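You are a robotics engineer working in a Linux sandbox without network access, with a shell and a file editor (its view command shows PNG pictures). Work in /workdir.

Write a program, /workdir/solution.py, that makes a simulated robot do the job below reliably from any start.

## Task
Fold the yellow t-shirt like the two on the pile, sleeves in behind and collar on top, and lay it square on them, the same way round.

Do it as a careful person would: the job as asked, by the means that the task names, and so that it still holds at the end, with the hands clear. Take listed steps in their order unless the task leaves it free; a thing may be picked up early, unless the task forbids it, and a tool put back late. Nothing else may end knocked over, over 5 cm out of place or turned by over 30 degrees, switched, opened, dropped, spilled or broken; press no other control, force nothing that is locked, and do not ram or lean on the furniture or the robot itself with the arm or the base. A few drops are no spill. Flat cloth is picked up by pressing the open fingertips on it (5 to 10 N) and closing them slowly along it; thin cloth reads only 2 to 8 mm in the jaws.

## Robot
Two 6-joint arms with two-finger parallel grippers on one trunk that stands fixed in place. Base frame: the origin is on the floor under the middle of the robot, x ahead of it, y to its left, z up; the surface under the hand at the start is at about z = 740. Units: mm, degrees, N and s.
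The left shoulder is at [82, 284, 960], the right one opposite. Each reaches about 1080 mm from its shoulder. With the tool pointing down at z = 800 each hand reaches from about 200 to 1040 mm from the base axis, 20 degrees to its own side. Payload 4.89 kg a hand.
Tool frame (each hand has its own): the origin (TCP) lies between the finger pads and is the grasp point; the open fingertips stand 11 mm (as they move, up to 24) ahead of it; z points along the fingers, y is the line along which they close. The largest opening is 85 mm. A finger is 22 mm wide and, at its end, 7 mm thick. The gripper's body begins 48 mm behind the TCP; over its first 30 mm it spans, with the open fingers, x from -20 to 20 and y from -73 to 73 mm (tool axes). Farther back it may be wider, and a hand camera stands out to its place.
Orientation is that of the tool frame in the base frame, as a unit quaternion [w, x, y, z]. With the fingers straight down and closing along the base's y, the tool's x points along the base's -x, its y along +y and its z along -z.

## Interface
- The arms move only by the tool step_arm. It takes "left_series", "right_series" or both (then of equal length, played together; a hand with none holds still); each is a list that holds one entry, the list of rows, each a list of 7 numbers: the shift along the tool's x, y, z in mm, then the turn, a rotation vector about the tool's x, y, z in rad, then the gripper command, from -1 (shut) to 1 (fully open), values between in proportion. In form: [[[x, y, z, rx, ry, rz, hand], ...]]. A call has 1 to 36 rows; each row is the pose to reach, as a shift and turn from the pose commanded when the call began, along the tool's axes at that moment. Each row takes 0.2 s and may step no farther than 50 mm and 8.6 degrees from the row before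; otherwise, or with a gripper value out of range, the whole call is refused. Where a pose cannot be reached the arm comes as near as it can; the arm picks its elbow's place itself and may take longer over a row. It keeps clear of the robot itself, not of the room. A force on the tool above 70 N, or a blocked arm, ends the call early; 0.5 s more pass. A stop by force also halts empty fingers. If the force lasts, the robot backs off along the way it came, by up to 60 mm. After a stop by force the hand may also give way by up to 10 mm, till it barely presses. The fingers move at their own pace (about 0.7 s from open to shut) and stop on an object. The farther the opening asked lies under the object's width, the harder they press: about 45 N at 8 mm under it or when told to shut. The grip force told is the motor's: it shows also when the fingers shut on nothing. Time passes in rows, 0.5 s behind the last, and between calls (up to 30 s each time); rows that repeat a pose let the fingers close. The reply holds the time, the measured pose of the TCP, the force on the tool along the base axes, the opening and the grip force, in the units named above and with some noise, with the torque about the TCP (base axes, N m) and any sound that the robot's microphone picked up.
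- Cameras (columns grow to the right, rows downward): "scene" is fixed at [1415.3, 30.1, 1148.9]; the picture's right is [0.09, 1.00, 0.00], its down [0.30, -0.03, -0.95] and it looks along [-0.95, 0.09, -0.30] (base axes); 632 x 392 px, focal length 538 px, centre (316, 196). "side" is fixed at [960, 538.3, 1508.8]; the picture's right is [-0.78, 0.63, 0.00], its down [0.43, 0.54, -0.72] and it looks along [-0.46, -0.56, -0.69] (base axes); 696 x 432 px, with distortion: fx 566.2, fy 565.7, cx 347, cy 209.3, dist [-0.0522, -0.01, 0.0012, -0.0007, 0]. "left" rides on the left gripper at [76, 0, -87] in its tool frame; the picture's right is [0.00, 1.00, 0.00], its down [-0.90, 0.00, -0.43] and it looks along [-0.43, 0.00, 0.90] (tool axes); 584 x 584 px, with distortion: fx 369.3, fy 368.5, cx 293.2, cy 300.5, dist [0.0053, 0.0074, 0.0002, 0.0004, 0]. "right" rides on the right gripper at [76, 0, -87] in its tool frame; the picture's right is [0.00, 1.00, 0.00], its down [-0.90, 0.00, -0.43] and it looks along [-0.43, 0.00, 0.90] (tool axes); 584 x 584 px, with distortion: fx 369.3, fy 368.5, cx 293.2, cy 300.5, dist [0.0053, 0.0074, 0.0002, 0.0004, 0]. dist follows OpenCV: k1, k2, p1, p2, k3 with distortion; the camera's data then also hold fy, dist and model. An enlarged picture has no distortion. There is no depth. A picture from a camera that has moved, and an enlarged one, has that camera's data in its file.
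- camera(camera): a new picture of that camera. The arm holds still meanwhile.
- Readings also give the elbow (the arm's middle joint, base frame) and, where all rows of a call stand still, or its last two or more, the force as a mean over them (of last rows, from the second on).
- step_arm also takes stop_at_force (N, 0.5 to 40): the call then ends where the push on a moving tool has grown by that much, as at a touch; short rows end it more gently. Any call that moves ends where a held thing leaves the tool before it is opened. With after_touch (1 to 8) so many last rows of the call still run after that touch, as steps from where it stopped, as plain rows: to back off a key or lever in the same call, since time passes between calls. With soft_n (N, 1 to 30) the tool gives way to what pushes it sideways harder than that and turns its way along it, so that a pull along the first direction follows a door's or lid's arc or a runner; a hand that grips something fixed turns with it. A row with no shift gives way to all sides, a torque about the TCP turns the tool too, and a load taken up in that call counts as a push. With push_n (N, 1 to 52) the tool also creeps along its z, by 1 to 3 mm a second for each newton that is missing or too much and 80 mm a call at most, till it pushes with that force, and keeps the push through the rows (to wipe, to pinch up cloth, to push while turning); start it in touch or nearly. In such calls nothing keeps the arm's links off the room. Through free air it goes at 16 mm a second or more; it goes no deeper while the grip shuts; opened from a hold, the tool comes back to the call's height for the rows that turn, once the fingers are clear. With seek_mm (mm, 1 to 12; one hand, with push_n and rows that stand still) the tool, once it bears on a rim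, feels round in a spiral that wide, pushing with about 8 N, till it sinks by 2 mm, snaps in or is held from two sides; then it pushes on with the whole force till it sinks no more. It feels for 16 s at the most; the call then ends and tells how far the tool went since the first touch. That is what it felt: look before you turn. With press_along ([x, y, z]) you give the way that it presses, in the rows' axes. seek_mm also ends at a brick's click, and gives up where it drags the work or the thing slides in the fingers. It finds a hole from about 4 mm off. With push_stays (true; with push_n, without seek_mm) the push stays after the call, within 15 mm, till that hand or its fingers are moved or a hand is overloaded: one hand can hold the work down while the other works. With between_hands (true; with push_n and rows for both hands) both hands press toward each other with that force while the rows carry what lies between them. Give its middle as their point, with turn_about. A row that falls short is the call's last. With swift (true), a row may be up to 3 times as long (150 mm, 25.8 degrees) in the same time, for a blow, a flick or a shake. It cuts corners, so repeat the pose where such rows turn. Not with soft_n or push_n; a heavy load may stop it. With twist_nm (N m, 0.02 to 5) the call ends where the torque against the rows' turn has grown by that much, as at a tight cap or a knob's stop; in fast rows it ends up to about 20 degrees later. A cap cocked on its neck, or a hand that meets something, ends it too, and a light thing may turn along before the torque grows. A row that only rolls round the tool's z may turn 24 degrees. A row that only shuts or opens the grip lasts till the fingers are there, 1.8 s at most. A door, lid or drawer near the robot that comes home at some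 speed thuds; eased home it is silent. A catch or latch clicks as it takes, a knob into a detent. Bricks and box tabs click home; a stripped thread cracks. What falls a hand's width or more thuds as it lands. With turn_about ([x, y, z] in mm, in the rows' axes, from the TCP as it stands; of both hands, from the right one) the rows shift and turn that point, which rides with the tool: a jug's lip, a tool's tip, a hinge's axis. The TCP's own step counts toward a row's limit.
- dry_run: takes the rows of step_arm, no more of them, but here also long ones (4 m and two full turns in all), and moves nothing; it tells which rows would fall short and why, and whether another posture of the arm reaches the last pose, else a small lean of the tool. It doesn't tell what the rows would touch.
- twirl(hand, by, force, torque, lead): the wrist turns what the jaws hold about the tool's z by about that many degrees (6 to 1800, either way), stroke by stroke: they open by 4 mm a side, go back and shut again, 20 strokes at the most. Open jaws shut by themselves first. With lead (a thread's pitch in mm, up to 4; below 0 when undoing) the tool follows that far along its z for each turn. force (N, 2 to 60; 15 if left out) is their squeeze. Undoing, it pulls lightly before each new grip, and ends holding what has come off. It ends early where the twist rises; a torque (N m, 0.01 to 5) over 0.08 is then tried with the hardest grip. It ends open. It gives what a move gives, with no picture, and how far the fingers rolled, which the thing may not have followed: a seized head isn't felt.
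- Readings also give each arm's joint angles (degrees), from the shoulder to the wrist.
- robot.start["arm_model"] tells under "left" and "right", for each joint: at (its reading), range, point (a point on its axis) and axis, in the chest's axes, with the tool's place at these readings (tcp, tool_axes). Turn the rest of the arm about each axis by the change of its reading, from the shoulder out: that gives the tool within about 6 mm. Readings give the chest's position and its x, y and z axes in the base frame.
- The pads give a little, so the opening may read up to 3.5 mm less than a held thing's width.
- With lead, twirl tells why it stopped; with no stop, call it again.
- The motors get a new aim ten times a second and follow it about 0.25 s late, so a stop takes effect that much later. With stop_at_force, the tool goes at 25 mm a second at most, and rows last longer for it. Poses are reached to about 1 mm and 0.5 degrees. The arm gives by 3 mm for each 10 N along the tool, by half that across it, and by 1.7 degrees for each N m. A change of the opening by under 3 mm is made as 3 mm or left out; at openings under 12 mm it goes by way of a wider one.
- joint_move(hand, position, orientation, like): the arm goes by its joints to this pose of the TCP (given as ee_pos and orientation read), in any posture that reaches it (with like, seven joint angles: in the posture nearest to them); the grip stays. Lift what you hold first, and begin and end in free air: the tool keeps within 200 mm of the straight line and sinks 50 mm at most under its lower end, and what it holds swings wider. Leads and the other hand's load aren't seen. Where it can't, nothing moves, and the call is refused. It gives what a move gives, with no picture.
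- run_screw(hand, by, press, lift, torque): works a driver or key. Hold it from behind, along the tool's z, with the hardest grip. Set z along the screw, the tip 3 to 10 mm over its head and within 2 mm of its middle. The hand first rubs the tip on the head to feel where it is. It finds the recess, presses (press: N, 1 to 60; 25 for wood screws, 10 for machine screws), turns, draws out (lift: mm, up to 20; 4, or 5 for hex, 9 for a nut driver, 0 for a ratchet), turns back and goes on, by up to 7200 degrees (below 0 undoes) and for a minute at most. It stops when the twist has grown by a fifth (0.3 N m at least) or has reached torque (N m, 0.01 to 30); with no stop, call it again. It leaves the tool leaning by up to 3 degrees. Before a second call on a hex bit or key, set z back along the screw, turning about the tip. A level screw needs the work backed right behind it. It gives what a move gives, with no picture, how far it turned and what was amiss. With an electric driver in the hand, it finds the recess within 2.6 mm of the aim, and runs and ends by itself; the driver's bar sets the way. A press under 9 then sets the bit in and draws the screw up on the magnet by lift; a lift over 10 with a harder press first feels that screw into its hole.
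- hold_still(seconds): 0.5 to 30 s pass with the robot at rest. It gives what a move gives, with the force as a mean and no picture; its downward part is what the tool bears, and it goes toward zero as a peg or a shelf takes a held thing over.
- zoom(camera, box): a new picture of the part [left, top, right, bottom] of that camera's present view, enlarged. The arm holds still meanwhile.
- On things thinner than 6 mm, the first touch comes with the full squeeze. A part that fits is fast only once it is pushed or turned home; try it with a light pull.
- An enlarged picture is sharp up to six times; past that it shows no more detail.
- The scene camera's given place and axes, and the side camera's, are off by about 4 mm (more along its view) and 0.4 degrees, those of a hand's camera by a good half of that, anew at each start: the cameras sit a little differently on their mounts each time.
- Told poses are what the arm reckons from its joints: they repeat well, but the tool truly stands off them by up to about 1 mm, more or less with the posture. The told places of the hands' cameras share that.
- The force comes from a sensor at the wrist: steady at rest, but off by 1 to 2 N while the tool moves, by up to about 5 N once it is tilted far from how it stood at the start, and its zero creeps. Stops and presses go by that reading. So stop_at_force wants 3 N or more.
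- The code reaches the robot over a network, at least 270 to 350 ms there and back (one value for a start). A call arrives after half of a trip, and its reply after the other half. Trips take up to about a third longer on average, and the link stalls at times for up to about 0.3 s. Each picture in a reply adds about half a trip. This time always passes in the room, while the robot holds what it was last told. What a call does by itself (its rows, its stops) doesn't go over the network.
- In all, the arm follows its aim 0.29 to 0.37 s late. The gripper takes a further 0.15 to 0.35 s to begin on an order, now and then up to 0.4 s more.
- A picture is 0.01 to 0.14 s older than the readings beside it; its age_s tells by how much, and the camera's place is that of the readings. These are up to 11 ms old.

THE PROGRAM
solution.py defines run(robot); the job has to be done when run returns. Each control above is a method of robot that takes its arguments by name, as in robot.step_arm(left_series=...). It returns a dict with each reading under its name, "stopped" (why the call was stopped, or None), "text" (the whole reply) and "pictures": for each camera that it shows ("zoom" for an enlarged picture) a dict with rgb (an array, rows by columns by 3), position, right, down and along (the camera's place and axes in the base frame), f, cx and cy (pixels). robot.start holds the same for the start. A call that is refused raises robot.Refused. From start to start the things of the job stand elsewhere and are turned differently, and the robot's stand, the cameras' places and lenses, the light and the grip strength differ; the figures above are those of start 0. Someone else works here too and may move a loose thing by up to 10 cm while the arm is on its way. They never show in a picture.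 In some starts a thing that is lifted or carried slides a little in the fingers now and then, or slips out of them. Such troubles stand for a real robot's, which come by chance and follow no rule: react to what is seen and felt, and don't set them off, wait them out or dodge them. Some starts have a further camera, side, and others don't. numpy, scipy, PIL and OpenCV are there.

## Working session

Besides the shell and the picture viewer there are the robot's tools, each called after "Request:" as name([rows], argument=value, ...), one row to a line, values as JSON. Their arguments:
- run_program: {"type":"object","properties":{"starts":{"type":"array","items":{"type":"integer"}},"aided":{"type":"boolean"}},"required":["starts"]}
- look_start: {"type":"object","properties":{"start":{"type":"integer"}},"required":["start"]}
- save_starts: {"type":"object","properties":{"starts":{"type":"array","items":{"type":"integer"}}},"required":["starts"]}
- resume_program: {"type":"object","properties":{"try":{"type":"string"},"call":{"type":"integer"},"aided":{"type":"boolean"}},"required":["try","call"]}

Start 0 reads:
t: 0.0
left_ee_pos: [633.3, 375.9, 1078.1]
left_orientation: [0.0, 0.0, 1.0, 0.0]
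left_contact_force: [0.0, 0.0, 0.0]
left_wrist_torque: [0.0, 0.0, 0.0]
left_grip_width: 85.1
left_grasp_force: 0.0
left_joint angles: [-9.1, 9.7, 0.0, 88.9, 98.6, 90.0, -9.1]
left_elbow: [132.1, 424.0, 1379.1]
right_ee_pos: [529.7, -184.3, 1041.7]
right_orientation: [0.001, 0.0, 1.0, 0.001]
right_contact_force: [0.0, 0.0, 0.0]
right_wrist_torque: [0.0, 0.0, 0.0]
right_grip_width: 85.1
right_grasp_force: 0.0
right_joint angles: [11.8, 3.9, 0.0, 101.0, 104.9, 90.0, 11.9]
right_elbow: [87.0, -406.9, 1383.9]
chest position: [-0.2, 0.1, 960.1]
chest axes: [[1.0, 0.0, 0.0], [0.0, 1.0, 0.0], [0.0, 0.0, 1.0]]
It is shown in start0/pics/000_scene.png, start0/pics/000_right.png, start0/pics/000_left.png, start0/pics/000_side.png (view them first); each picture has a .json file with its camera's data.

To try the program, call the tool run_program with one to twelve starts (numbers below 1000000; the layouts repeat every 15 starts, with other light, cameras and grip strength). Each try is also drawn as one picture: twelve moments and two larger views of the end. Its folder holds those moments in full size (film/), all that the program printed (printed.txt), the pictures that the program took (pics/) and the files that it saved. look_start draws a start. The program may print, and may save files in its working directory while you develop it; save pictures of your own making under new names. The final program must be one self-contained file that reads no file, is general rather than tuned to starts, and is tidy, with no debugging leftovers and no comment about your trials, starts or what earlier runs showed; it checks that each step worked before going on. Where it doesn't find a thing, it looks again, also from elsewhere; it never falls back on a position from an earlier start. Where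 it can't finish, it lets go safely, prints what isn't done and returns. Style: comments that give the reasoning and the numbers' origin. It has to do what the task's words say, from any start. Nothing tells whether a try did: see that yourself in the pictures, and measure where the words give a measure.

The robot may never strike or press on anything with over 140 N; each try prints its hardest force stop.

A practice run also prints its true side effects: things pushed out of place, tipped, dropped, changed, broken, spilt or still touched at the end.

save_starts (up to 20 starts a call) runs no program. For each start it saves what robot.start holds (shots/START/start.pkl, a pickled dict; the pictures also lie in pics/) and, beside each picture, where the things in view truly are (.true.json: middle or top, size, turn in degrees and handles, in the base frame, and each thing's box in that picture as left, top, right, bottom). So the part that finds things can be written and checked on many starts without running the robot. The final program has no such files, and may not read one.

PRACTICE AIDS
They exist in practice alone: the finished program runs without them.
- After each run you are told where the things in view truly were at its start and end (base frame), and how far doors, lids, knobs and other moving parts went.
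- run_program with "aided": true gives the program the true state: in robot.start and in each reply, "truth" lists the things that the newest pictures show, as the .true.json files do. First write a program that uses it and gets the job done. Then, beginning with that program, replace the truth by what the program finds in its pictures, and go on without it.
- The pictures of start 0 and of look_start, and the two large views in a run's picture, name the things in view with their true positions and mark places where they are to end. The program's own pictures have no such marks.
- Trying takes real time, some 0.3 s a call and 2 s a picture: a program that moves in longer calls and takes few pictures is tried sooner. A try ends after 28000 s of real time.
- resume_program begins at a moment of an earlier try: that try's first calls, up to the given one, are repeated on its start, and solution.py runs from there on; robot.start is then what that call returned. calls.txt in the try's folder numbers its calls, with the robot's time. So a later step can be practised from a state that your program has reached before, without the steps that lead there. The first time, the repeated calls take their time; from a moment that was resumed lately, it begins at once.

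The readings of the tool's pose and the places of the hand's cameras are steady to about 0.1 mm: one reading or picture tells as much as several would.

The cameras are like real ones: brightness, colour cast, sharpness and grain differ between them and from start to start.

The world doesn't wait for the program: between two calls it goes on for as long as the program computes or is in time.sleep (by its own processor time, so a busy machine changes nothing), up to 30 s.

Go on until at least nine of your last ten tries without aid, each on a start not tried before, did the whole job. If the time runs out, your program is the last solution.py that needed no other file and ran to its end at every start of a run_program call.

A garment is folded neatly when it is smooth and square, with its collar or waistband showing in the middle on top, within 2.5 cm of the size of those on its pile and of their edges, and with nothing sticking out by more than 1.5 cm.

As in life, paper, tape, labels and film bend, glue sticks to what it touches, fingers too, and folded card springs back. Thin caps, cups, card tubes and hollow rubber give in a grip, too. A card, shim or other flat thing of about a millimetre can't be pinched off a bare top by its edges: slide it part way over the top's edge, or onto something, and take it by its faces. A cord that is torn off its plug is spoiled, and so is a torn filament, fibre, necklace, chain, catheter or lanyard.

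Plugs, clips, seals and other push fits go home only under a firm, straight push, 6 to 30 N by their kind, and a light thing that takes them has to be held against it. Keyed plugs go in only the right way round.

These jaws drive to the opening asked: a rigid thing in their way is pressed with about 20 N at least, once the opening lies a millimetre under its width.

```bash
cd /workdir; ls -laR . | head -50; cat start0/pics/*.json; nproc; free -g; python3 -c "import cv2, numpy, scipy; print(cv2.__version__, numpy.__version__, scipy.__version__)"
```

```text
.:
total 16
drwxr-xr-x  4 agent agent 4096 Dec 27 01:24 .
drwxr-xr-x 22 root  root  4096 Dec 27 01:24 ..
drwxr-xr-x  2 agent agent 4096 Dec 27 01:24 pics
drwxr-xr-x  3 agent agent 4096 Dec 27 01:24 start0

./pics:
total 8
drwxr-xr-x 2 agent agent 4096 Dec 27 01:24 .
drwxr-xr-x 4 agent agent 4096 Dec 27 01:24 ..

./start0:
total 12
drwxr-xr-x 3 agent agent 4096 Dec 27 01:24 .
drwxr-xr-x 4 agent agent 4096 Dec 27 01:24 ..
drwxr-xr-x 2 agent agent 4096 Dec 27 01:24 pics

./start0/pics:
total 1588
drwxr-xr-x 2 agent agent   4096 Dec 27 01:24 .
drwxr-xr-x 3 agent agent   4096 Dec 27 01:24 ..
-rw-r--r-- 1 agent agent    269 Jan  1  1970 000_left.json
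-rw-r--r-- 1 agent agent 398181 Jan  1  1970 000_left.png
-rw-r--r-- 1 agent agent    271 Jan  1  1970 000_right.json
-rw-r--r-- 1 agent agent 451442 Jan  1  1970 000_right.png
-rw-r--r-- 1 agent agent    194 Jan  1  1970 000_scene.json
-rw-r--r-- 1 agent agent 377392 Jan  1  1970 000_scene.png
-rw-r--r-- 1 agent agent    272 Jan  1  1970 000_side.json
-rw-r--r-- 1 agent agent 363730 Jan  1  1970 000_side.png
{"position": [558.1, 376.1, 1164.8], "right": [0.001, 1.0, 0.0003], "down": [0.9019, -0.001, 0.4318], "along": [0.4318, -0.0002, -0.9019], "f": 369.3, "cx": 293.2, "cy": 300.5, "fy": 368.5, "dist": [0.0053, 0.0074, 0.0002, 0.0004, 0], "model": "radial", "age_s": 0.047}{"position": [453.8, -184.4, 1127.9], "right": [0.0007, 1.0, 0.0012], "down": [0.9015, -0.0012, 0.4328], "along": [0.4328, 0.0008, -0.9015], "f": 369.3, "cx": 293.2, "cy": 300.5, "fy": 368.5, "dist": [0.0053, 0.0074, 0.0002, 0.0004, 0], "model": "radial", "age_s": 0.048}{"position": [1415.3, 30.1, 1148.9], "right": [0.0912, 0.9958, 0.0], "down": [0.3016, -0.0276, -0.953], "along": [-0.9491, 0.0869, -0.3029], "f": 538.5, "cx": 316.0, "cy": 196.0, "age_s": 0.021}{"position": [960.0, 538.3, 1508.8], "right": [-0.7776, 0.6287, 0.0], "down": [0.4337, 0.5364, -0.724], "along": [-0.4552, -0.563, -0.6898], "f": 566.2, "cx": 347.0, "cy": 209.3, "fy": 565.7, "dist": [-0.0522, -0.01, 0.0012, -0.0007, 0], "model": "radial", "age_s": 0.039}2
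               total        used        free      shared  buff/cache   available
Mem:               3           0           3           0           0           3
Swap:              0           0           0
4.12.0 2.3.5 1.16.1
```

View /workdir/start0/pics/000_scene.png

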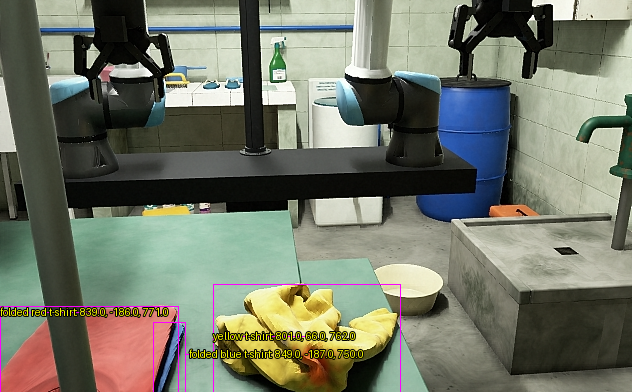

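View /workdir/start0/pics/000_side.png

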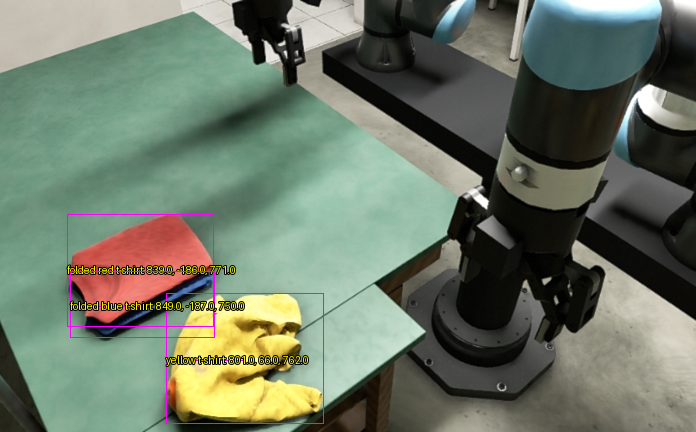

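View /workdir/start0/pics/000_left.png

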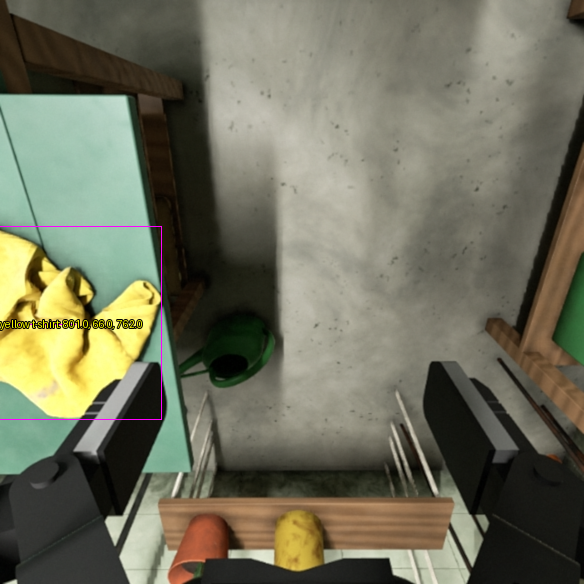

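View /workdir/start0/pics/000_right.png

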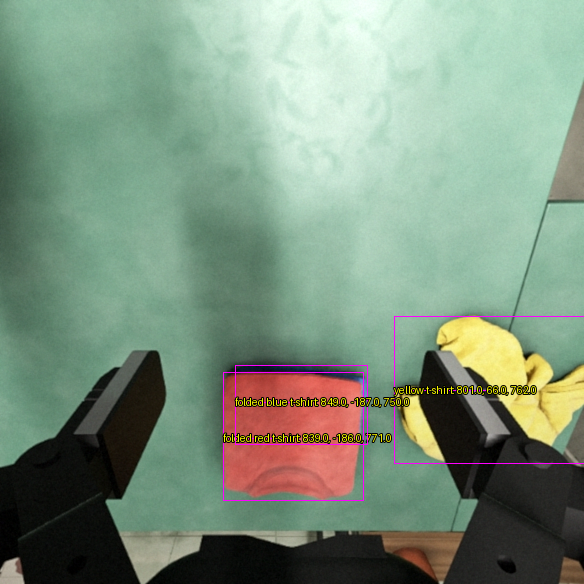

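Request:
save_starts(starts=[0,1,2,3,4,5,6,7,8,9,10,11,12,13,14])

```text
shots/0: start.pkl, pics/000_scene.true.json, pics/000_right.true.json, pics/000_left.true.json, pics/000_side.true.json
shots/1: start.pkl, pics/000_scene.true.json, pics/000_right.true.json, pics/000_left.true.json, pics/000_side.true.json
shots/2: start.pkl, pics/000_scene.true.json, pics/000_right.true.json, pics/000_left.true.json, pics/000_side.true.json
shots/3: start.pkl, pics/000_scene.true.json, pics/000_right.true.json, pics/000_left.true.json, pics/000_side.true.json
shots/4: start.pkl, pics/000_scene.true.json, pics/000_right.true.json, pics/000_left.true.json, pics/000_side.true.json
shots/5: start.pkl, pics/000_scene.true.json, pics/000_right.true.json, pics/000_left.true.json, pics/000_side.true.json
shots/6: start.pkl, pics/000_scene.true.json, pics/000_right.true.json, pics/000_left.true.json, pics/000_side.true.json
shots/7: start.pkl, pics/000_scene.true.json, pics/000_right.true.json, pics/000_left.true.json, pics/000_side.true.json
shots/8: start.pkl, pics/000_scene.true.json, pics/000_right.true.json, pics/000_left.true.json, pics/000_side.true.json
shots/9: start.pkl, pics/000_scene.true.json, pics/000_right.true.json, pics/000_left.true.json, pics/000_side.true.json
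shots/10: start.pkl, pics/000_scene.true.json, pics/000_right.true.json, pics/000_left.true.json, pics/000_side.true.json
shots/11: start.pkl, pics/000_scene.true.json, pics/000_right.true.json, pics/000_left.true.json, pics/000_side.true.json
shots/12: start.pkl, pics/000_scene.true.json, pics/000_right.true.json, pics/000_left.true.json, pics/000_side.true.json
shots/13: start.pkl, pics/000_scene.true.json, pics/000_right.true.json, pics/000_left.true.json, pics/000_side.true.json
shots/14: start.pkl, pics/000_scene.true.json, pics/000_right.true.json, pics/000_left.true.json, pics/000_side.true.json
```

```bash
cd /workdir; ls shots/0 shots/0/pics; cat shots/0/pics/000_scene.true.json; echo; python3 -c "
import pickle
d=pickle.load(open('shots/0/start.pkl','rb'))
for k,v in d.items():
    if k!='pictures': print(k, v)
for k,v in d['pictures'].items():
    print(k, {a:(b if a!='rgb' else b.shape) for a,b in v.items()})
"; pip list 2>/dev/null; which gcc g++ cc clang
```

```text
shots/0:
pics
start.pkl

shots/0/pics:
000_left.json
000_left.png
000_left.true.json
000_right.json
000_right.png
000_right.true.json
000_scene.json
000_scene.png
000_scene.true.json
000_side.json
000_side.png
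000_side.true.json
{"time_s": 0.0, "things": [{"name": "yellow t-shirt", "centre": [801.0, 66.0, 762.0], "corners": [[666.0, 13.0, 742.0], [828.0, -33.0, 745.0], [911.0, 107.0, 759.0], [747.0, 209.0, 746.0]], "top_z": 809.0, "own_corners": [[767.0, 85.0, 742.0], [749.0, 69.0, 742.0], [782.0, -23.0, 741.0], [730.0, 183.0, 743.0]], "lies_open": 0.27, "neck": [817.0, 114.0, 741.0], "box": [213, 284, 400, 392]}, {"name": "folded red t-shirt", "centre": [839.0, -186.0, 771.0], "size": [189.0, 229.0, 21.0], "yaw": -93.0, "tilt": 0, "foot_top_z": [761.0, 782.0], "box": [0, 306, 178, 392]}, {"name": "folded blue t-shirt", "centre": [849.0, -187.0, 750.0], "size": [189.0, 229.0, 21.0], "yaw": -96.0, "tilt": 0, "foot_top_z": [738.0, 762.0], "box": [153, 322, 185, 392]}]}
stopped None
text t: 0.0
left_ee_pos: [633.3, 375.9, 1078.1]
left_orientation: [0.0, 0.0, 1.0, 0.0]
left_contact_force: [0.0, 0.0, 0.0]
left_wrist_torque: [0.0, 0.0, 0.0]
left_grip_width: 85.1
left_grasp_force: 0.0
left_joint angles: [-9.1, 9.7, 0.0, 88.9, 98.6, 90.0, -9.1]
left_elbow: [132.1, 424.0, 1379.1]
right_ee_pos: [529.7, -184.3, 1041.7]
right_orientation: [0.001, 0.0, 1.0, 0.001]
right_contact_force: [0.0, 0.0, 0.0]
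right_wrist_torque: [0.0, 0.0, 0.0]
right_grip_width: 85.1
right_grasp_force: 0.0
right_joint angles: [11.8, 3.9, 0.0, 101.0, 104.9, 90.0, 11.9]
right_elbow: [87.0, -406.9, 1383.9]
chest position: [-0.2, 0.1, 960.1]
chest axes: [[1.0, 0.0, 0.0], [0.0, 1.0, 0.0], [0.0, 0.0, 1.0]]
t 0.0
left_ee_pos [633.3, 375.9, 1078.1]
left_orientation [0.0, 0.0, 1.0, 0.0]
left_contact_force [0.0, 0.0, 0.0]
left_wrist_torque [0.0, 0.0, 0.0]
left_grip_width 85.1
left_grasp_force 0.0
left_joint angles [-9.1, 9.7, 0.0, 88.9, 98.6, 90.0, -9.1]
left_elbow [132.1, 424.0, 1379.1]
right_ee_pos [529.7, -184.3, 1041.7]
right_orientation [0.001, 0.0, 1.0, 0.001]
right_contact_force [0.0, 0.0, 0.0]
right_wrist_torque [0.0, 0.0, 0.0]
right_grip_width 85.1
right_grasp_force 0.0
right_joint angles [11.8, 3.9, 0.0, 101.0, 104.9, 90.0, 11.9]
right_elbow [87.0, -406.9, 1383.9]
chest position [-0.2, 0.1, 960.1]
chest axes [[1.0, 0.0, 0.0], [0.0, 1.0, 0.0], [0.0, 0.0, 1.0]]
arm_model {'left': {'at': [-9.07, 9.71, 0.0, 88.91, 98.64, 89.99, -9.08], 'range': [[-170.0, 170.0], [-95.0, 112.0], [0.0, 0.0], [2.0, 164.0], [-66.0, 273.0], [-170.0, 170.0], [-175.0, 175.0]], 'point': [[60.0, 420.0, 0.0], [81.8, 283.7, 0.0], [81.8, 283.7, 0.0], [131.9, 424.4, 418.9], [514.6, 485.5, 360.2], [534.7, 360.1, 360.2], [633.4, 375.9, 260.2]], 'axis': [[0.0, 0.0, -1.0], [-0.1577, 0.9875, 0.0], [0.0, 0.0, 0.0], [-0.1577, 0.9875, 0.0], [0.1577, -0.9875, 0.0], [0.9875, 0.1577, 0.0003], [-0.0004, 0.0001, 1.0]], 'slides': [False, False, False, False, False, False, False], 'tcp': [633.5, 375.9, 118.1], 'tool_axes': [[-1.0, 0.0002, -0.0004], [0.0002, 1.0, -0.0001], [0.0004, -0.0001, -1.0]]}, 'right': {'at': [11.85, 3.89, 0.0, 100.97, 104.94, 89.96, 11.86], 'range': [[-170.0, 170.0], [-95.0, 112.0], [0.0, 0.0], [2.0, 164.0], [-66.0, 273.0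], [-170.0, 170.0], [-175.0, 175.0]], 'point': [[60.0, -420.0, 0.0], [31.7, -284.9, 0.0], [31.7, -284.9, 0.0], [86.8, -407.2, 424.0], [457.6, -329.5, 323.5], [431.5, -205.2, 323.5], [529.5, -184.5, 223.7]], 'axis': [[0.0, 0.0, 1.0], [-0.2053, 0.9787, 0.0], [0.0, 0.0, 0.0], [-0.2053, 0.9787, 0.0], [0.2053, -0.9787, 0.0], [-0.9787, -0.2053, -0.0015], [0.0014, 0.0009, -1.0]], 'slides': [False, False, False, False, False, False, False], 'tcp': [529.7, -184.4, 81.6], 'tool_axes': [[-1.0, 0.0003, -0.0014], [0.0003, 1.0, 0.0009], [0.0014, 0.0009, -1.0]]}}
scene {'position': array([1415.3,   30.1, 1148.9]), 'right': array([0.0912, 0.9958, 0.    ]), 'down': array([ 0.3016, -0.0276, -0.953 ]), 'along': array([-0.9491,  0.0869, -0.3029]), 'f': 538.5, 'cx': 316.0, 'cy': 196.0, 'age_s': 0.021, 'rgb': (392, 632, 3)}
right {'position': array([ 453.8, -184.4, 1127.9]), 'right': array([7.0e-04, 1.0e+00, 1.2e-03]), 'down': array([ 0.9015, -0.0012,  0.4328]), 'along': array([ 4.328e-01,  8.000e-04, -9.015e-01]), 'f': 369.3, 'cx': 293.2, 'cy': 300.5, 'fy': 368.5, 'dist': array([0.0053, 0.0074, 0.0002, 0.0004, 0.    ]), 'model': 'radial', 'age_s': 0.048, 'rgb': (584, 584, 3)}
left {'position': array([ 558.1,  376.1, 1164.8]), 'right': array([1.e-03, 1.e+00, 3.e-04]), 'down': array([ 0.9019, -0.001 ,  0.4318]), 'along': array([ 4.318e-01, -2.000e-04, -9.019e-01]), 'f': 369.3, 'cx': 293.2, 'cy': 300.5, 'fy': 368.5, 'dist': array([0.0053, 0.0074, 0.0002, 0.0004, 0.    ]), 'model': 'radial', 'age_s': 0.047, 'rgb': (584, 584, 3)}
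side {'position': array([ 960. ,  538.3, 1508.8]), 'right': array([-0.7776,  0.6287,  0.    ]), 'down': array([ 0.4337,  0.5364, -0.724 ]), 'along': array([-0.4552, -0.563 , -0.6898]), 'f': 566.2, 'cx': 347.0, 'cy': 209.3, 'fy': 565.7, 'dist': array([-0.0522, -0.01  ,  0.0012, -0.0007,  0.    ]), 'model': 'radial', 'age_s': 0.039, 'rgb': (432, 696, 3)}which: no gcc in (/usr/local/sbin:/usr/local/bin:/usr/sbin:/usr/bin:/sbin:/bin)
which: no g++ in (/usr/local/sbin:/usr/local/bin:/usr/sbin:/usr/bin:/sbin:/bin)
which: no cc in (/usr/local/sbin:/usr/local/bin:/usr/sbin:/usr/bin:/sbin:/bin)
which: no clang in (/usr/local/sbin:/usr/local/bin:/usr/sbin:/usr/bin:/sbin:/bin)
```

```bash
cd /workdir; python3 -c "
import pickle, json, glob
for s in range(15):
    d=pickle.load(open(f'shots/{s}/start.pkl','rb'))
    print('==',s, d['left_ee_pos'], d['right_ee_pos'], d.get('chest position'), list(d['pictures']), d['pictures']['scene']['position'])
    seen={}
    for f in glob.glob(f'shots/{s}/pics/*.true.json'):
        j=json.load(open(f))
        for t in (j if isinstance(j,list) else j.get('things',j)):
            seen[t['name']]={k:v for k,v in t.items() if k not in('box','name')}
    for k,v in sorted(seen.items()): print('   ',k,v)
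"
```

```text
== 0 [633.3, 375.9, 1078.1] [529.7, -184.3, 1041.7] [-0.2, 0.1, 960.1] ['scene', 'right', 'left', 'side'] [1415.3   30.1 1148.9]
    folded blue t-shirt {'centre': [849.0, -187.0, 750.0], 'size': [189.0, 229.0, 21.0], 'yaw': -96.0, 'tilt': 0, 'foot_top_z': [738.0, 762.0]}
    folded red t-shirt {'centre': [839.0, -186.0, 771.0], 'size': [189.0, 229.0, 21.0], 'yaw': -93.0, 'tilt': 0, 'foot_top_z': [761.0, 782.0]}
    yellow t-shirt {'centre': [801.0, 66.0, 762.0], 'corners': [[666.0, 13.0, 742.0], [828.0, -33.0, 745.0], [911.0, 107.0, 759.0], [747.0, 209.0, 746.0]], 'top_z': 809.0, 'own_corners': [[767.0, 85.0, 742.0], [749.0, 69.0, 742.0], [782.0, -23.0, 741.0], [730.0, 183.0, 743.0]], 'lies_open': 0.27, 'neck': [817.0, 114.0, 741.0]}
== 1 [473.7, -27.8, 1105.5] [435.5, -541.6, 1004.7] [0.1, -0.0, 960.2] ['scene', 'right', 'left', 'side'] [1337.5 -500.6 1051.6]
    folded blue t-shirt {'centre': [788.0, -661.0, 750.0], 'size': [189.0, 229.0, 21.0], 'yaw': -77.0, 'tilt': 0, 'foot_top_z': [738.0, 762.0]}
    folded red t-shirt {'centre': [778.0, -673.0, 771.0], 'size': [189.0, 229.0, 21.0], 'yaw': -74.0, 'tilt': 0, 'foot_top_z': [761.0, 782.0]}
    yellow t-shirt {'centre': [752.0, -403.0, 762.0], 'corners': [[633.0, -488.0, 742.0], [801.0, -492.0, 745.0], [849.0, -336.0, 760.0], [664.0, -277.0, 746.0]], 'top_z': 809.0, 'own_corners': [[714.0, -393.0, 742.0], [701.0, -413.0, 741.0], [755.0, -494.0, 741.0], [654.0, -307.0, 743.0]], 'lies_open': 0.27, 'neck': [755.0, -353.0, 742.0]}
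== 2 [582.3, 214.4, 1076.1] [635.7, -391.0, 1053.6] [0.0, 0.1, 959.9] ['scene', 'right', 'left', 'side'] [1383.1   49.5 1130.9]
    folded blue t-shirt {'centre': [750.0, -358.0, 750.0], 'size': [189.0, 229.0, 21.0], 'yaw': -92.0, 'tilt': 0, 'foot_top_z': [738.0, 762.0]}
    folded red t-shirt {'centre': [740.0, -361.0, 771.0], 'size': [189.0, 229.0, 21.0], 'yaw': -90.0, 'tilt': 0, 'foot_top_z': [761.0, 782.0]}
    yellow t-shirt {'centre': [703.0, -82.0, 762.0], 'corners': [[589.0, -172.0, 742.0], [757.0, -169.0, 745.0], [796.0, -11.0, 759.0], [609.0, 39.0, 746.0]], 'top_z': 809.0, 'own_corners': [[664.0, -74.0, 742.0], [652.0, -95.0, 741.0], [710.0, -173.0, 741.0], [601.0, 9.0, 743.0]], 'lies_open': 0.27, 'neck': [704.0, -32.0, 741.0]}
== 3 [552.1, 98.9, 1054.7] [635.4, -449.3, 1094.1] [-0.0, 0.1, 960.1] ['scene', 'right', 'left', 'side'] [ 193.9 -682.1 1248. ]
    folded blue t-shirt {'centre': [888.0, -476.0, 750.0], 'size': [189.0, 229.0, 21.0], 'yaw': -72.0, 'tilt': 0, 'foot_top_z': [738.0, 762.0]}
    folded red t-shirt {'centre': [880.0, -485.0, 771.0], 'size': [189.0, 229.0, 21.0], 'yaw': -69.0, 'tilt': 0, 'foot_top_z': [761.0, 782.0]}
    yellow t-shirt {'centre': [844.0, -177.0, 762.0], 'corners': [[730.0, -74.0, 746.0], [748.0, -286.0, 742.0], [912.0, -253.0, 745.0], [923.0, -90.0, 759.0]], 'top_z': 809.0, 'own_corners': [[804.0, -176.0, 742.0], [796.0, -198.0, 741.0], [867.0, -265.0, 741.0], [727.0, -105.0, 743.0]], 'lies_open': 0.27, 'neck': [836.0, -127.0, 741.0]}
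== 4 [606.1, 124.1, 996.8] [592.5, -448.6, 1048.0] [0.0, 0.1, 960.0] ['scene', 'right', 'left', 'side'] [1094.   471.6 1101.8]
    folded blue t-shirt {'centre': [839.0, -516.0, 750.0], 'size': [189.0, 229.0, 21.0], 'yaw': -90.0, 'tilt': 0, 'foot_top_z': [738.0, 762.0]}
    folded red t-shirt {'centre': [828.0, -521.0, 771.0], 'size': [189.0, 229.0, 21.0], 'yaw': -88.0, 'tilt': 0, 'foot_top_z': [761.0, 782.0]}
    yellow t-shirt {'centre': [794.0, -222.0, 762.0], 'corners': [[686.0, -319.0, 742.0], [853.0, -305.0, 745.0], [883.0, -144.0, 759.0], [693.0, -106.0, 745.0]], 'top_z': 809.0, 'own_corners': [[755.0, -216.0, 742.0], [744.0, -237.0, 741.0], [807.0, -311.0, 741.0], [686.0, -137.0, 742.0]], 'lies_open': 0.28, 'neck': [791.0, -171.0, 741.0]}
== 5 [522.4, 203.3, 1067.2] [512.1, -228.0, 1031.2] [0.1, -0.1, 960.0] ['scene', 'right', 'left', 'side'] [1059.1 -551.9 1164.9]
    folded blue t-shirt {'centre': [800.0, -249.0, 750.0], 'size': [189.0, 229.0, 21.0], 'yaw': -114.0, 'tilt': 0, 'foot_top_z': [738.0, 762.0]}
    folded red t-shirt {'centre': [791.0, -253.0, 771.0], 'size': [189.0, 229.0, 21.0], 'yaw': -112.0, 'tilt': 0, 'foot_top_z': [761.0, 782.0]}
    yellow t-shirt {'centre': [708.0, 26.0, 762.0], 'corners': [[594.0, -64.0, 742.0], [762.0, -61.0, 745.0], [801.0, 97.0, 759.0], [615.0, 147.0, 746.0]], 'top_z': 809.0, 'own_corners': [[669.0, 34.0, 742.0], [657.0, 13.0, 742.0], [715.0, -65.0, 741.0], [607.0, 117.0, 743.0]], 'lies_open': 0.27, 'neck': [709.0, 76.0, 741.0]}
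== 6 [473.2, -26.3, 1105.7] [463.0, -531.1, 1018.5] [0.0, -0.0, 960.0] ['scene', 'right', 'left', 'side'] [1091.   105.4 1087.5]
    folded blue t-shirt {'centre': [548.0, -15.0, 750.0], 'size': [189.0, 229.0, 21.0], 'yaw': 91.0, 'tilt': 0, 'foot_top_z': [738.0, 762.0]}
    folded red t-shirt {'centre': [560.0, -9.0, 771.0], 'size': [189.0, 229.0, 21.0], 'yaw': 93.0, 'tilt': 0, 'foot_top_z': [761.0, 782.0]}
    yellow t-shirt {'centre': [599.0, -295.0, 762.0], 'corners': [[721.0, -216.0, 742.0], [553.0, -203.0, 745.0], [499.0, -357.0, 760.0], [680.0, -425.0, 746.0]], 'top_z': 809.0, 'own_corners': [[636.0, -306.0, 742.0], [650.0, -287.0, 741.0], [600.0, -204.0, 741.0], [691.0, -395.0, 743.0]], 'lies_open': 0.27, 'neck': [593.0, -345.0, 741.0]}
== 7 [576.8, 558.3, 1000.0] [474.1, -26.2, 1099.3] [-0.1, -0.0, 959.9] ['scene', 'right', 'left', 'side'] [1194.2  822.1 1064.6]
    yellow t-shirt {'centre': [733.0, 359.0, 762.0], 'corners': [[610.0, 281.0, 742.0], [777.0, 266.0, 745.0], [834.0, 419.0, 759.0], [651.0, 481.0, 729.0]], 'top_z': 809.0, 'own_corners': [[696.0, 372.0, 742.0], [682.0, 352.0, 741.0], [731.0, 268.0, 741.0], [647.0, 466.0, 734.0]], 'lies_open': 0.27, 'neck': [739.0, 409.0, 741.0]}
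== 8 [541.5, 145.0, 1081.9] [634.9, -402.8, 1071.0] [0.1, 0.0, 959.9] ['scene', 'right', 'left', 'side'] [  85.4 -535.3 1248.6]
    folded blue t-shirt {'centre': [817.0, -482.0, 750.0], 'size': [189.0, 229.0, 21.0], 'yaw': -107.0, 'tilt': 0, 'foot_top_z': [738.0, 762.0]}
    folded red t-shirt {'centre': [807.0, -482.0, 771.0], 'size': [189.0, 229.0, 21.0], 'yaw': -105.0, 'tilt': 0, 'foot_top_z': [761.0, 782.0]}
    yellow t-shirt {'centre': [842.0, -171.0, 762.0], 'corners': [[722.0, -76.0, 746.0], [753.0, -286.0, 742.0], [915.0, -242.0, 745.0], [915.0, -79.0, 759.0]], 'top_z': 809.0, 'own_corners': [[802.0, -172.0, 742.0], [796.0, -195.0, 741.0], [871.0, -257.0, 741.0], [721.0, -107.0, 743.0]], 'lies_open': 0.27, 'neck': [830.0, -122.0, 741.0]}
== 9 [643.6, 69.2, 1011.0] [501.0, -417.6, 1020.8] [0.0, 0.2, 959.9] ['scene', 'right', 'left', 'side'] [1376.7 -178.7 1247. ]
    yellow t-shirt {'centre': [836.0, -206.0, 762.0], 'corners': [[726.0, -301.0, 742.0], [894.0, -291.0, 745.0], [927.0, -131.0, 759.0], [738.0, -89.0, 746.0]], 'top_z': 809.0, 'own_corners': [[798.0, -200.0, 742.0], [786.0, -221.0, 742.0], [847.0, -296.0, 741.0], [731.0, -119.0, 743.0]], 'lies_open': 0.27, 'neck': [835.0, -156.0, 741.0]}
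== 10 [629.6, 274.0, 1047.1] [606.6, -280.4, 1038.2] [-0.0, 0.1, 960.1] ['scene', 'right', 'left', 'side'] [ 136.5  515.6 1138.3]
    folded blue t-shirt {'centre': [776.0, -287.0, 750.0], 'size': [189.0, 229.0, 21.0], 'yaw': -97.0, 'tilt': 0, 'foot_top_z': [738.0, 762.0]}
    folded red t-shirt {'centre': [766.0, -286.0, 771.0], 'size': [189.0, 229.0, 21.0], 'yaw': -95.0, 'tilt': 0, 'foot_top_z': [761.0, 782.0]}
    yellow t-shirt {'centre': [743.0, 20.0, 766.0], 'corners': [[628.0, -62.0, 742.0], [797.0, -63.0, 745.0], [831.0, 97.0, 772.0], [638.0, 108.0, 754.0]], 'top_z': 817.0, 'own_corners': [[707.0, 34.0, 742.0], [694.0, 14.0, 742.0], [750.0, -66.0, 741.0], [648.0, 110.0, 741.0]], 'lies_open': 0.24, 'neck': [748.0, 75.0, 741.0]}
== 11 [548.5, 322.2, 1088.0] [630.2, -189.6, 1017.7] [0.1, 0.1, 960.1] ['scene', 'right', 'left', 'side'] [ 281.3  712.5 1112.9]
    folded blue t-shirt {'centre': [757.0, -245.0, 750.0], 'size': [189.0, 229.0, 21.0], 'yaw': -84.0, 'tilt': 0, 'foot_top_z': [738.0, 762.0]}
    folded red t-shirt {'centre': [746.0, -256.0, 771.0], 'size': [189.0, 229.0, 21.0], 'yaw': -82.0, 'tilt': 0, 'foot_top_z': [761.0, 782.0]}
    yellow t-shirt {'centre': [736.0, 29.0, 766.0], 'corners': [[621.0, 103.0, 754.0], [631.0, -66.0, 742.0], [799.0, -48.0, 745.0], [814.0, 114.0, 772.0]], 'top_z': 817.0, 'own_corners': [[699.0, 38.0, 742.0], [688.0, 17.0, 742.0], [753.0, -56.0, 741.0], [631.0, 106.0, 741.0]], 'lies_open': 0.24, 'neck': [735.0, 83.0, 741.0]}
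== 12 [552.2, 96.4, 1054.6] [593.0, -342.0, 1104.5] [0.1, -0.1, 960.0] ['scene', 'right', 'left', 'side'] [1387.8 -144.4 1146. ]
    folded blue t-shirt {'centre': [817.0, -424.0, 750.0], 'size': [189.0, 229.0, 21.0], 'yaw': -116.0, 'tilt': 0, 'foot_top_z': [738.0, 762.0]}
    folded red t-shirt {'centre': [808.0, -429.0, 771.0], 'size': [189.0, 229.0, 21.0], 'yaw': -114.0, 'tilt': 0, 'foot_top_z': [761.0, 782.0]}
    yellow t-shirt {'centre': [759.0, -105.0, 762.0], 'corners': [[644.0, -195.0, 742.0], [812.0, -192.0, 745.0], [852.0, -34.0, 759.0], [666.0, 17.0, 746.0]], 'top_z': 809.0, 'own_corners': [[721.0, -97.0, 742.0], [709.0, -117.0, 742.0], [766.0, -196.0, 741.0], [658.0, -13.0, 743.0]], 'lies_open': 0.27, 'neck': [760.0, -55.0, 741.0]}
== 13 [429.9, 482.7, 1020.9] [559.2, -42.8, 1045.7] [0.1, -0.1, 960.0] ['scene', 'right', 'left', 'side'] [1101.3  765.1 1134.8]
    folded blue t-shirt {'centre': [756.0, 65.0, 750.0], 'size': [189.0, 229.0, 21.0], 'yaw': -67.0, 'tilt': 0, 'foot_top_z': [738.0, 762.0]}
    folded red t-shirt {'centre': [749.0, 60.0, 771.0], 'size': [189.0, 229.0, 21.0], 'yaw': -64.0, 'tilt': 0, 'foot_top_z': [761.0, 782.0]}
    yellow t-shirt {'centre': [696.0, 330.0, 762.0], 'corners': [[566.0, 265.0, 742.0], [731.0, 234.0, 745.0], [802.0, 381.0, 759.0], [630.0, 468.0, 746.0]], 'top_z': 809.0, 'own_corners': [[660.0, 346.0, 742.0], [645.0, 328.0, 742.0], [685.0, 240.0, 741.0], [615.0, 440.0, 743.0]], 'lies_open': 0.27, 'neck': [708.0, 379.0, 741.0]}
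== 14 [648.9, 234.7, 1032.2] [582.0, -199.0, 998.8] [0.1, 0.1, 959.9] ['scene', 'right', 'left', 'side'] [1016.9 -532.3 1098.4]
    folded blue t-shirt {'centre': [786.0, -273.0, 750.0], 'size': [189.0, 229.0, 21.0], 'yaw': -75.0, 'tilt': 0, 'foot_top_z': [738.0, 762.0]}
    folded red t-shirt {'centre': [777.0, -283.0, 771.0], 'size': [189.0, 229.0, 21.0], 'yaw': -72.0, 'tilt': 0, 'foot_top_z': [761.0, 782.0]}
    yellow t-shirt {'centre': [774.0, 52.0, 762.0], 'corners': [[645.0, -15.0, 742.0], [777.0, -59.0, 746.0], [880.0, 104.0, 759.0], [699.0, 181.0, 736.0]], 'top_z': 809.0, 'own_corners': [[738.0, 67.0, 742.0], [722.0, 49.0, 741.0], [764.0, -39.0, 741.0], [695.0, 165.0, 737.0]], 'lies_open': 0.27, 'neck': [784.0, 101.0, 741.0]}
```

```bash
cd /workdir; mkdir -p my; cat > my/montage.py <<'E'
import pickle, numpy as np, cv2, sys
def mont(ims, cols, h):
    ims=[cv2.resize(i,(int(i.shape[1]*h/i.shape[0]),h),interpolation=cv2.INTER_AREA) for i in ims]
    w=max(i.shape[1] for i in ims)
    ims=[np.pad(i,((0,0),(0,w-i.shape[1]),(0,0))) for i in ims]
    while len(ims)%cols: ims.append(np.zeros_like(ims[0]))
    return np.vstack([np.hstack(ims[r:r+cols]) for r in range(0,len(ims),cols)])
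if __name__=='__main__':
  for cam,cols,h in (('side',4,300),('scene',4,300),('right',5,380),('left',5,380)):
    ims=[]
    for s in range(15):
        d=pickle.load(open(f'shots/{s}/start.pkl','rb'))
        im=d['pictures'][cam]['rgb'][:,:,::-1].copy()
        cv2.putText(im,str(s),(5,35),0,1.2,(0,0,255),2)
        ims.append(im)
    cv2.imwrite(f'my/m_{cam}.png',mont(ims,cols,h))
E
python3 my/montage.py; python3 -c "
import sys; print(sys.version)
import pkgutil; print([m.name for m in pkgutil.iter_modules() if 'site-packages' in str(m.module_finder.path) or 'dist-packages' in str(m.module_finder.path)])"
```

```text
3.13.15 (main, Aug  5 2026, 12:25:43) [GCC 15.3.0]
['OpenGL', 'PIL', 'absl', 'etils', 'fsspec', 'glfw', 'importlib_resources', 'mujoco', 'numpy', 'scipy', 'typing_extensions', 'zipp']
```

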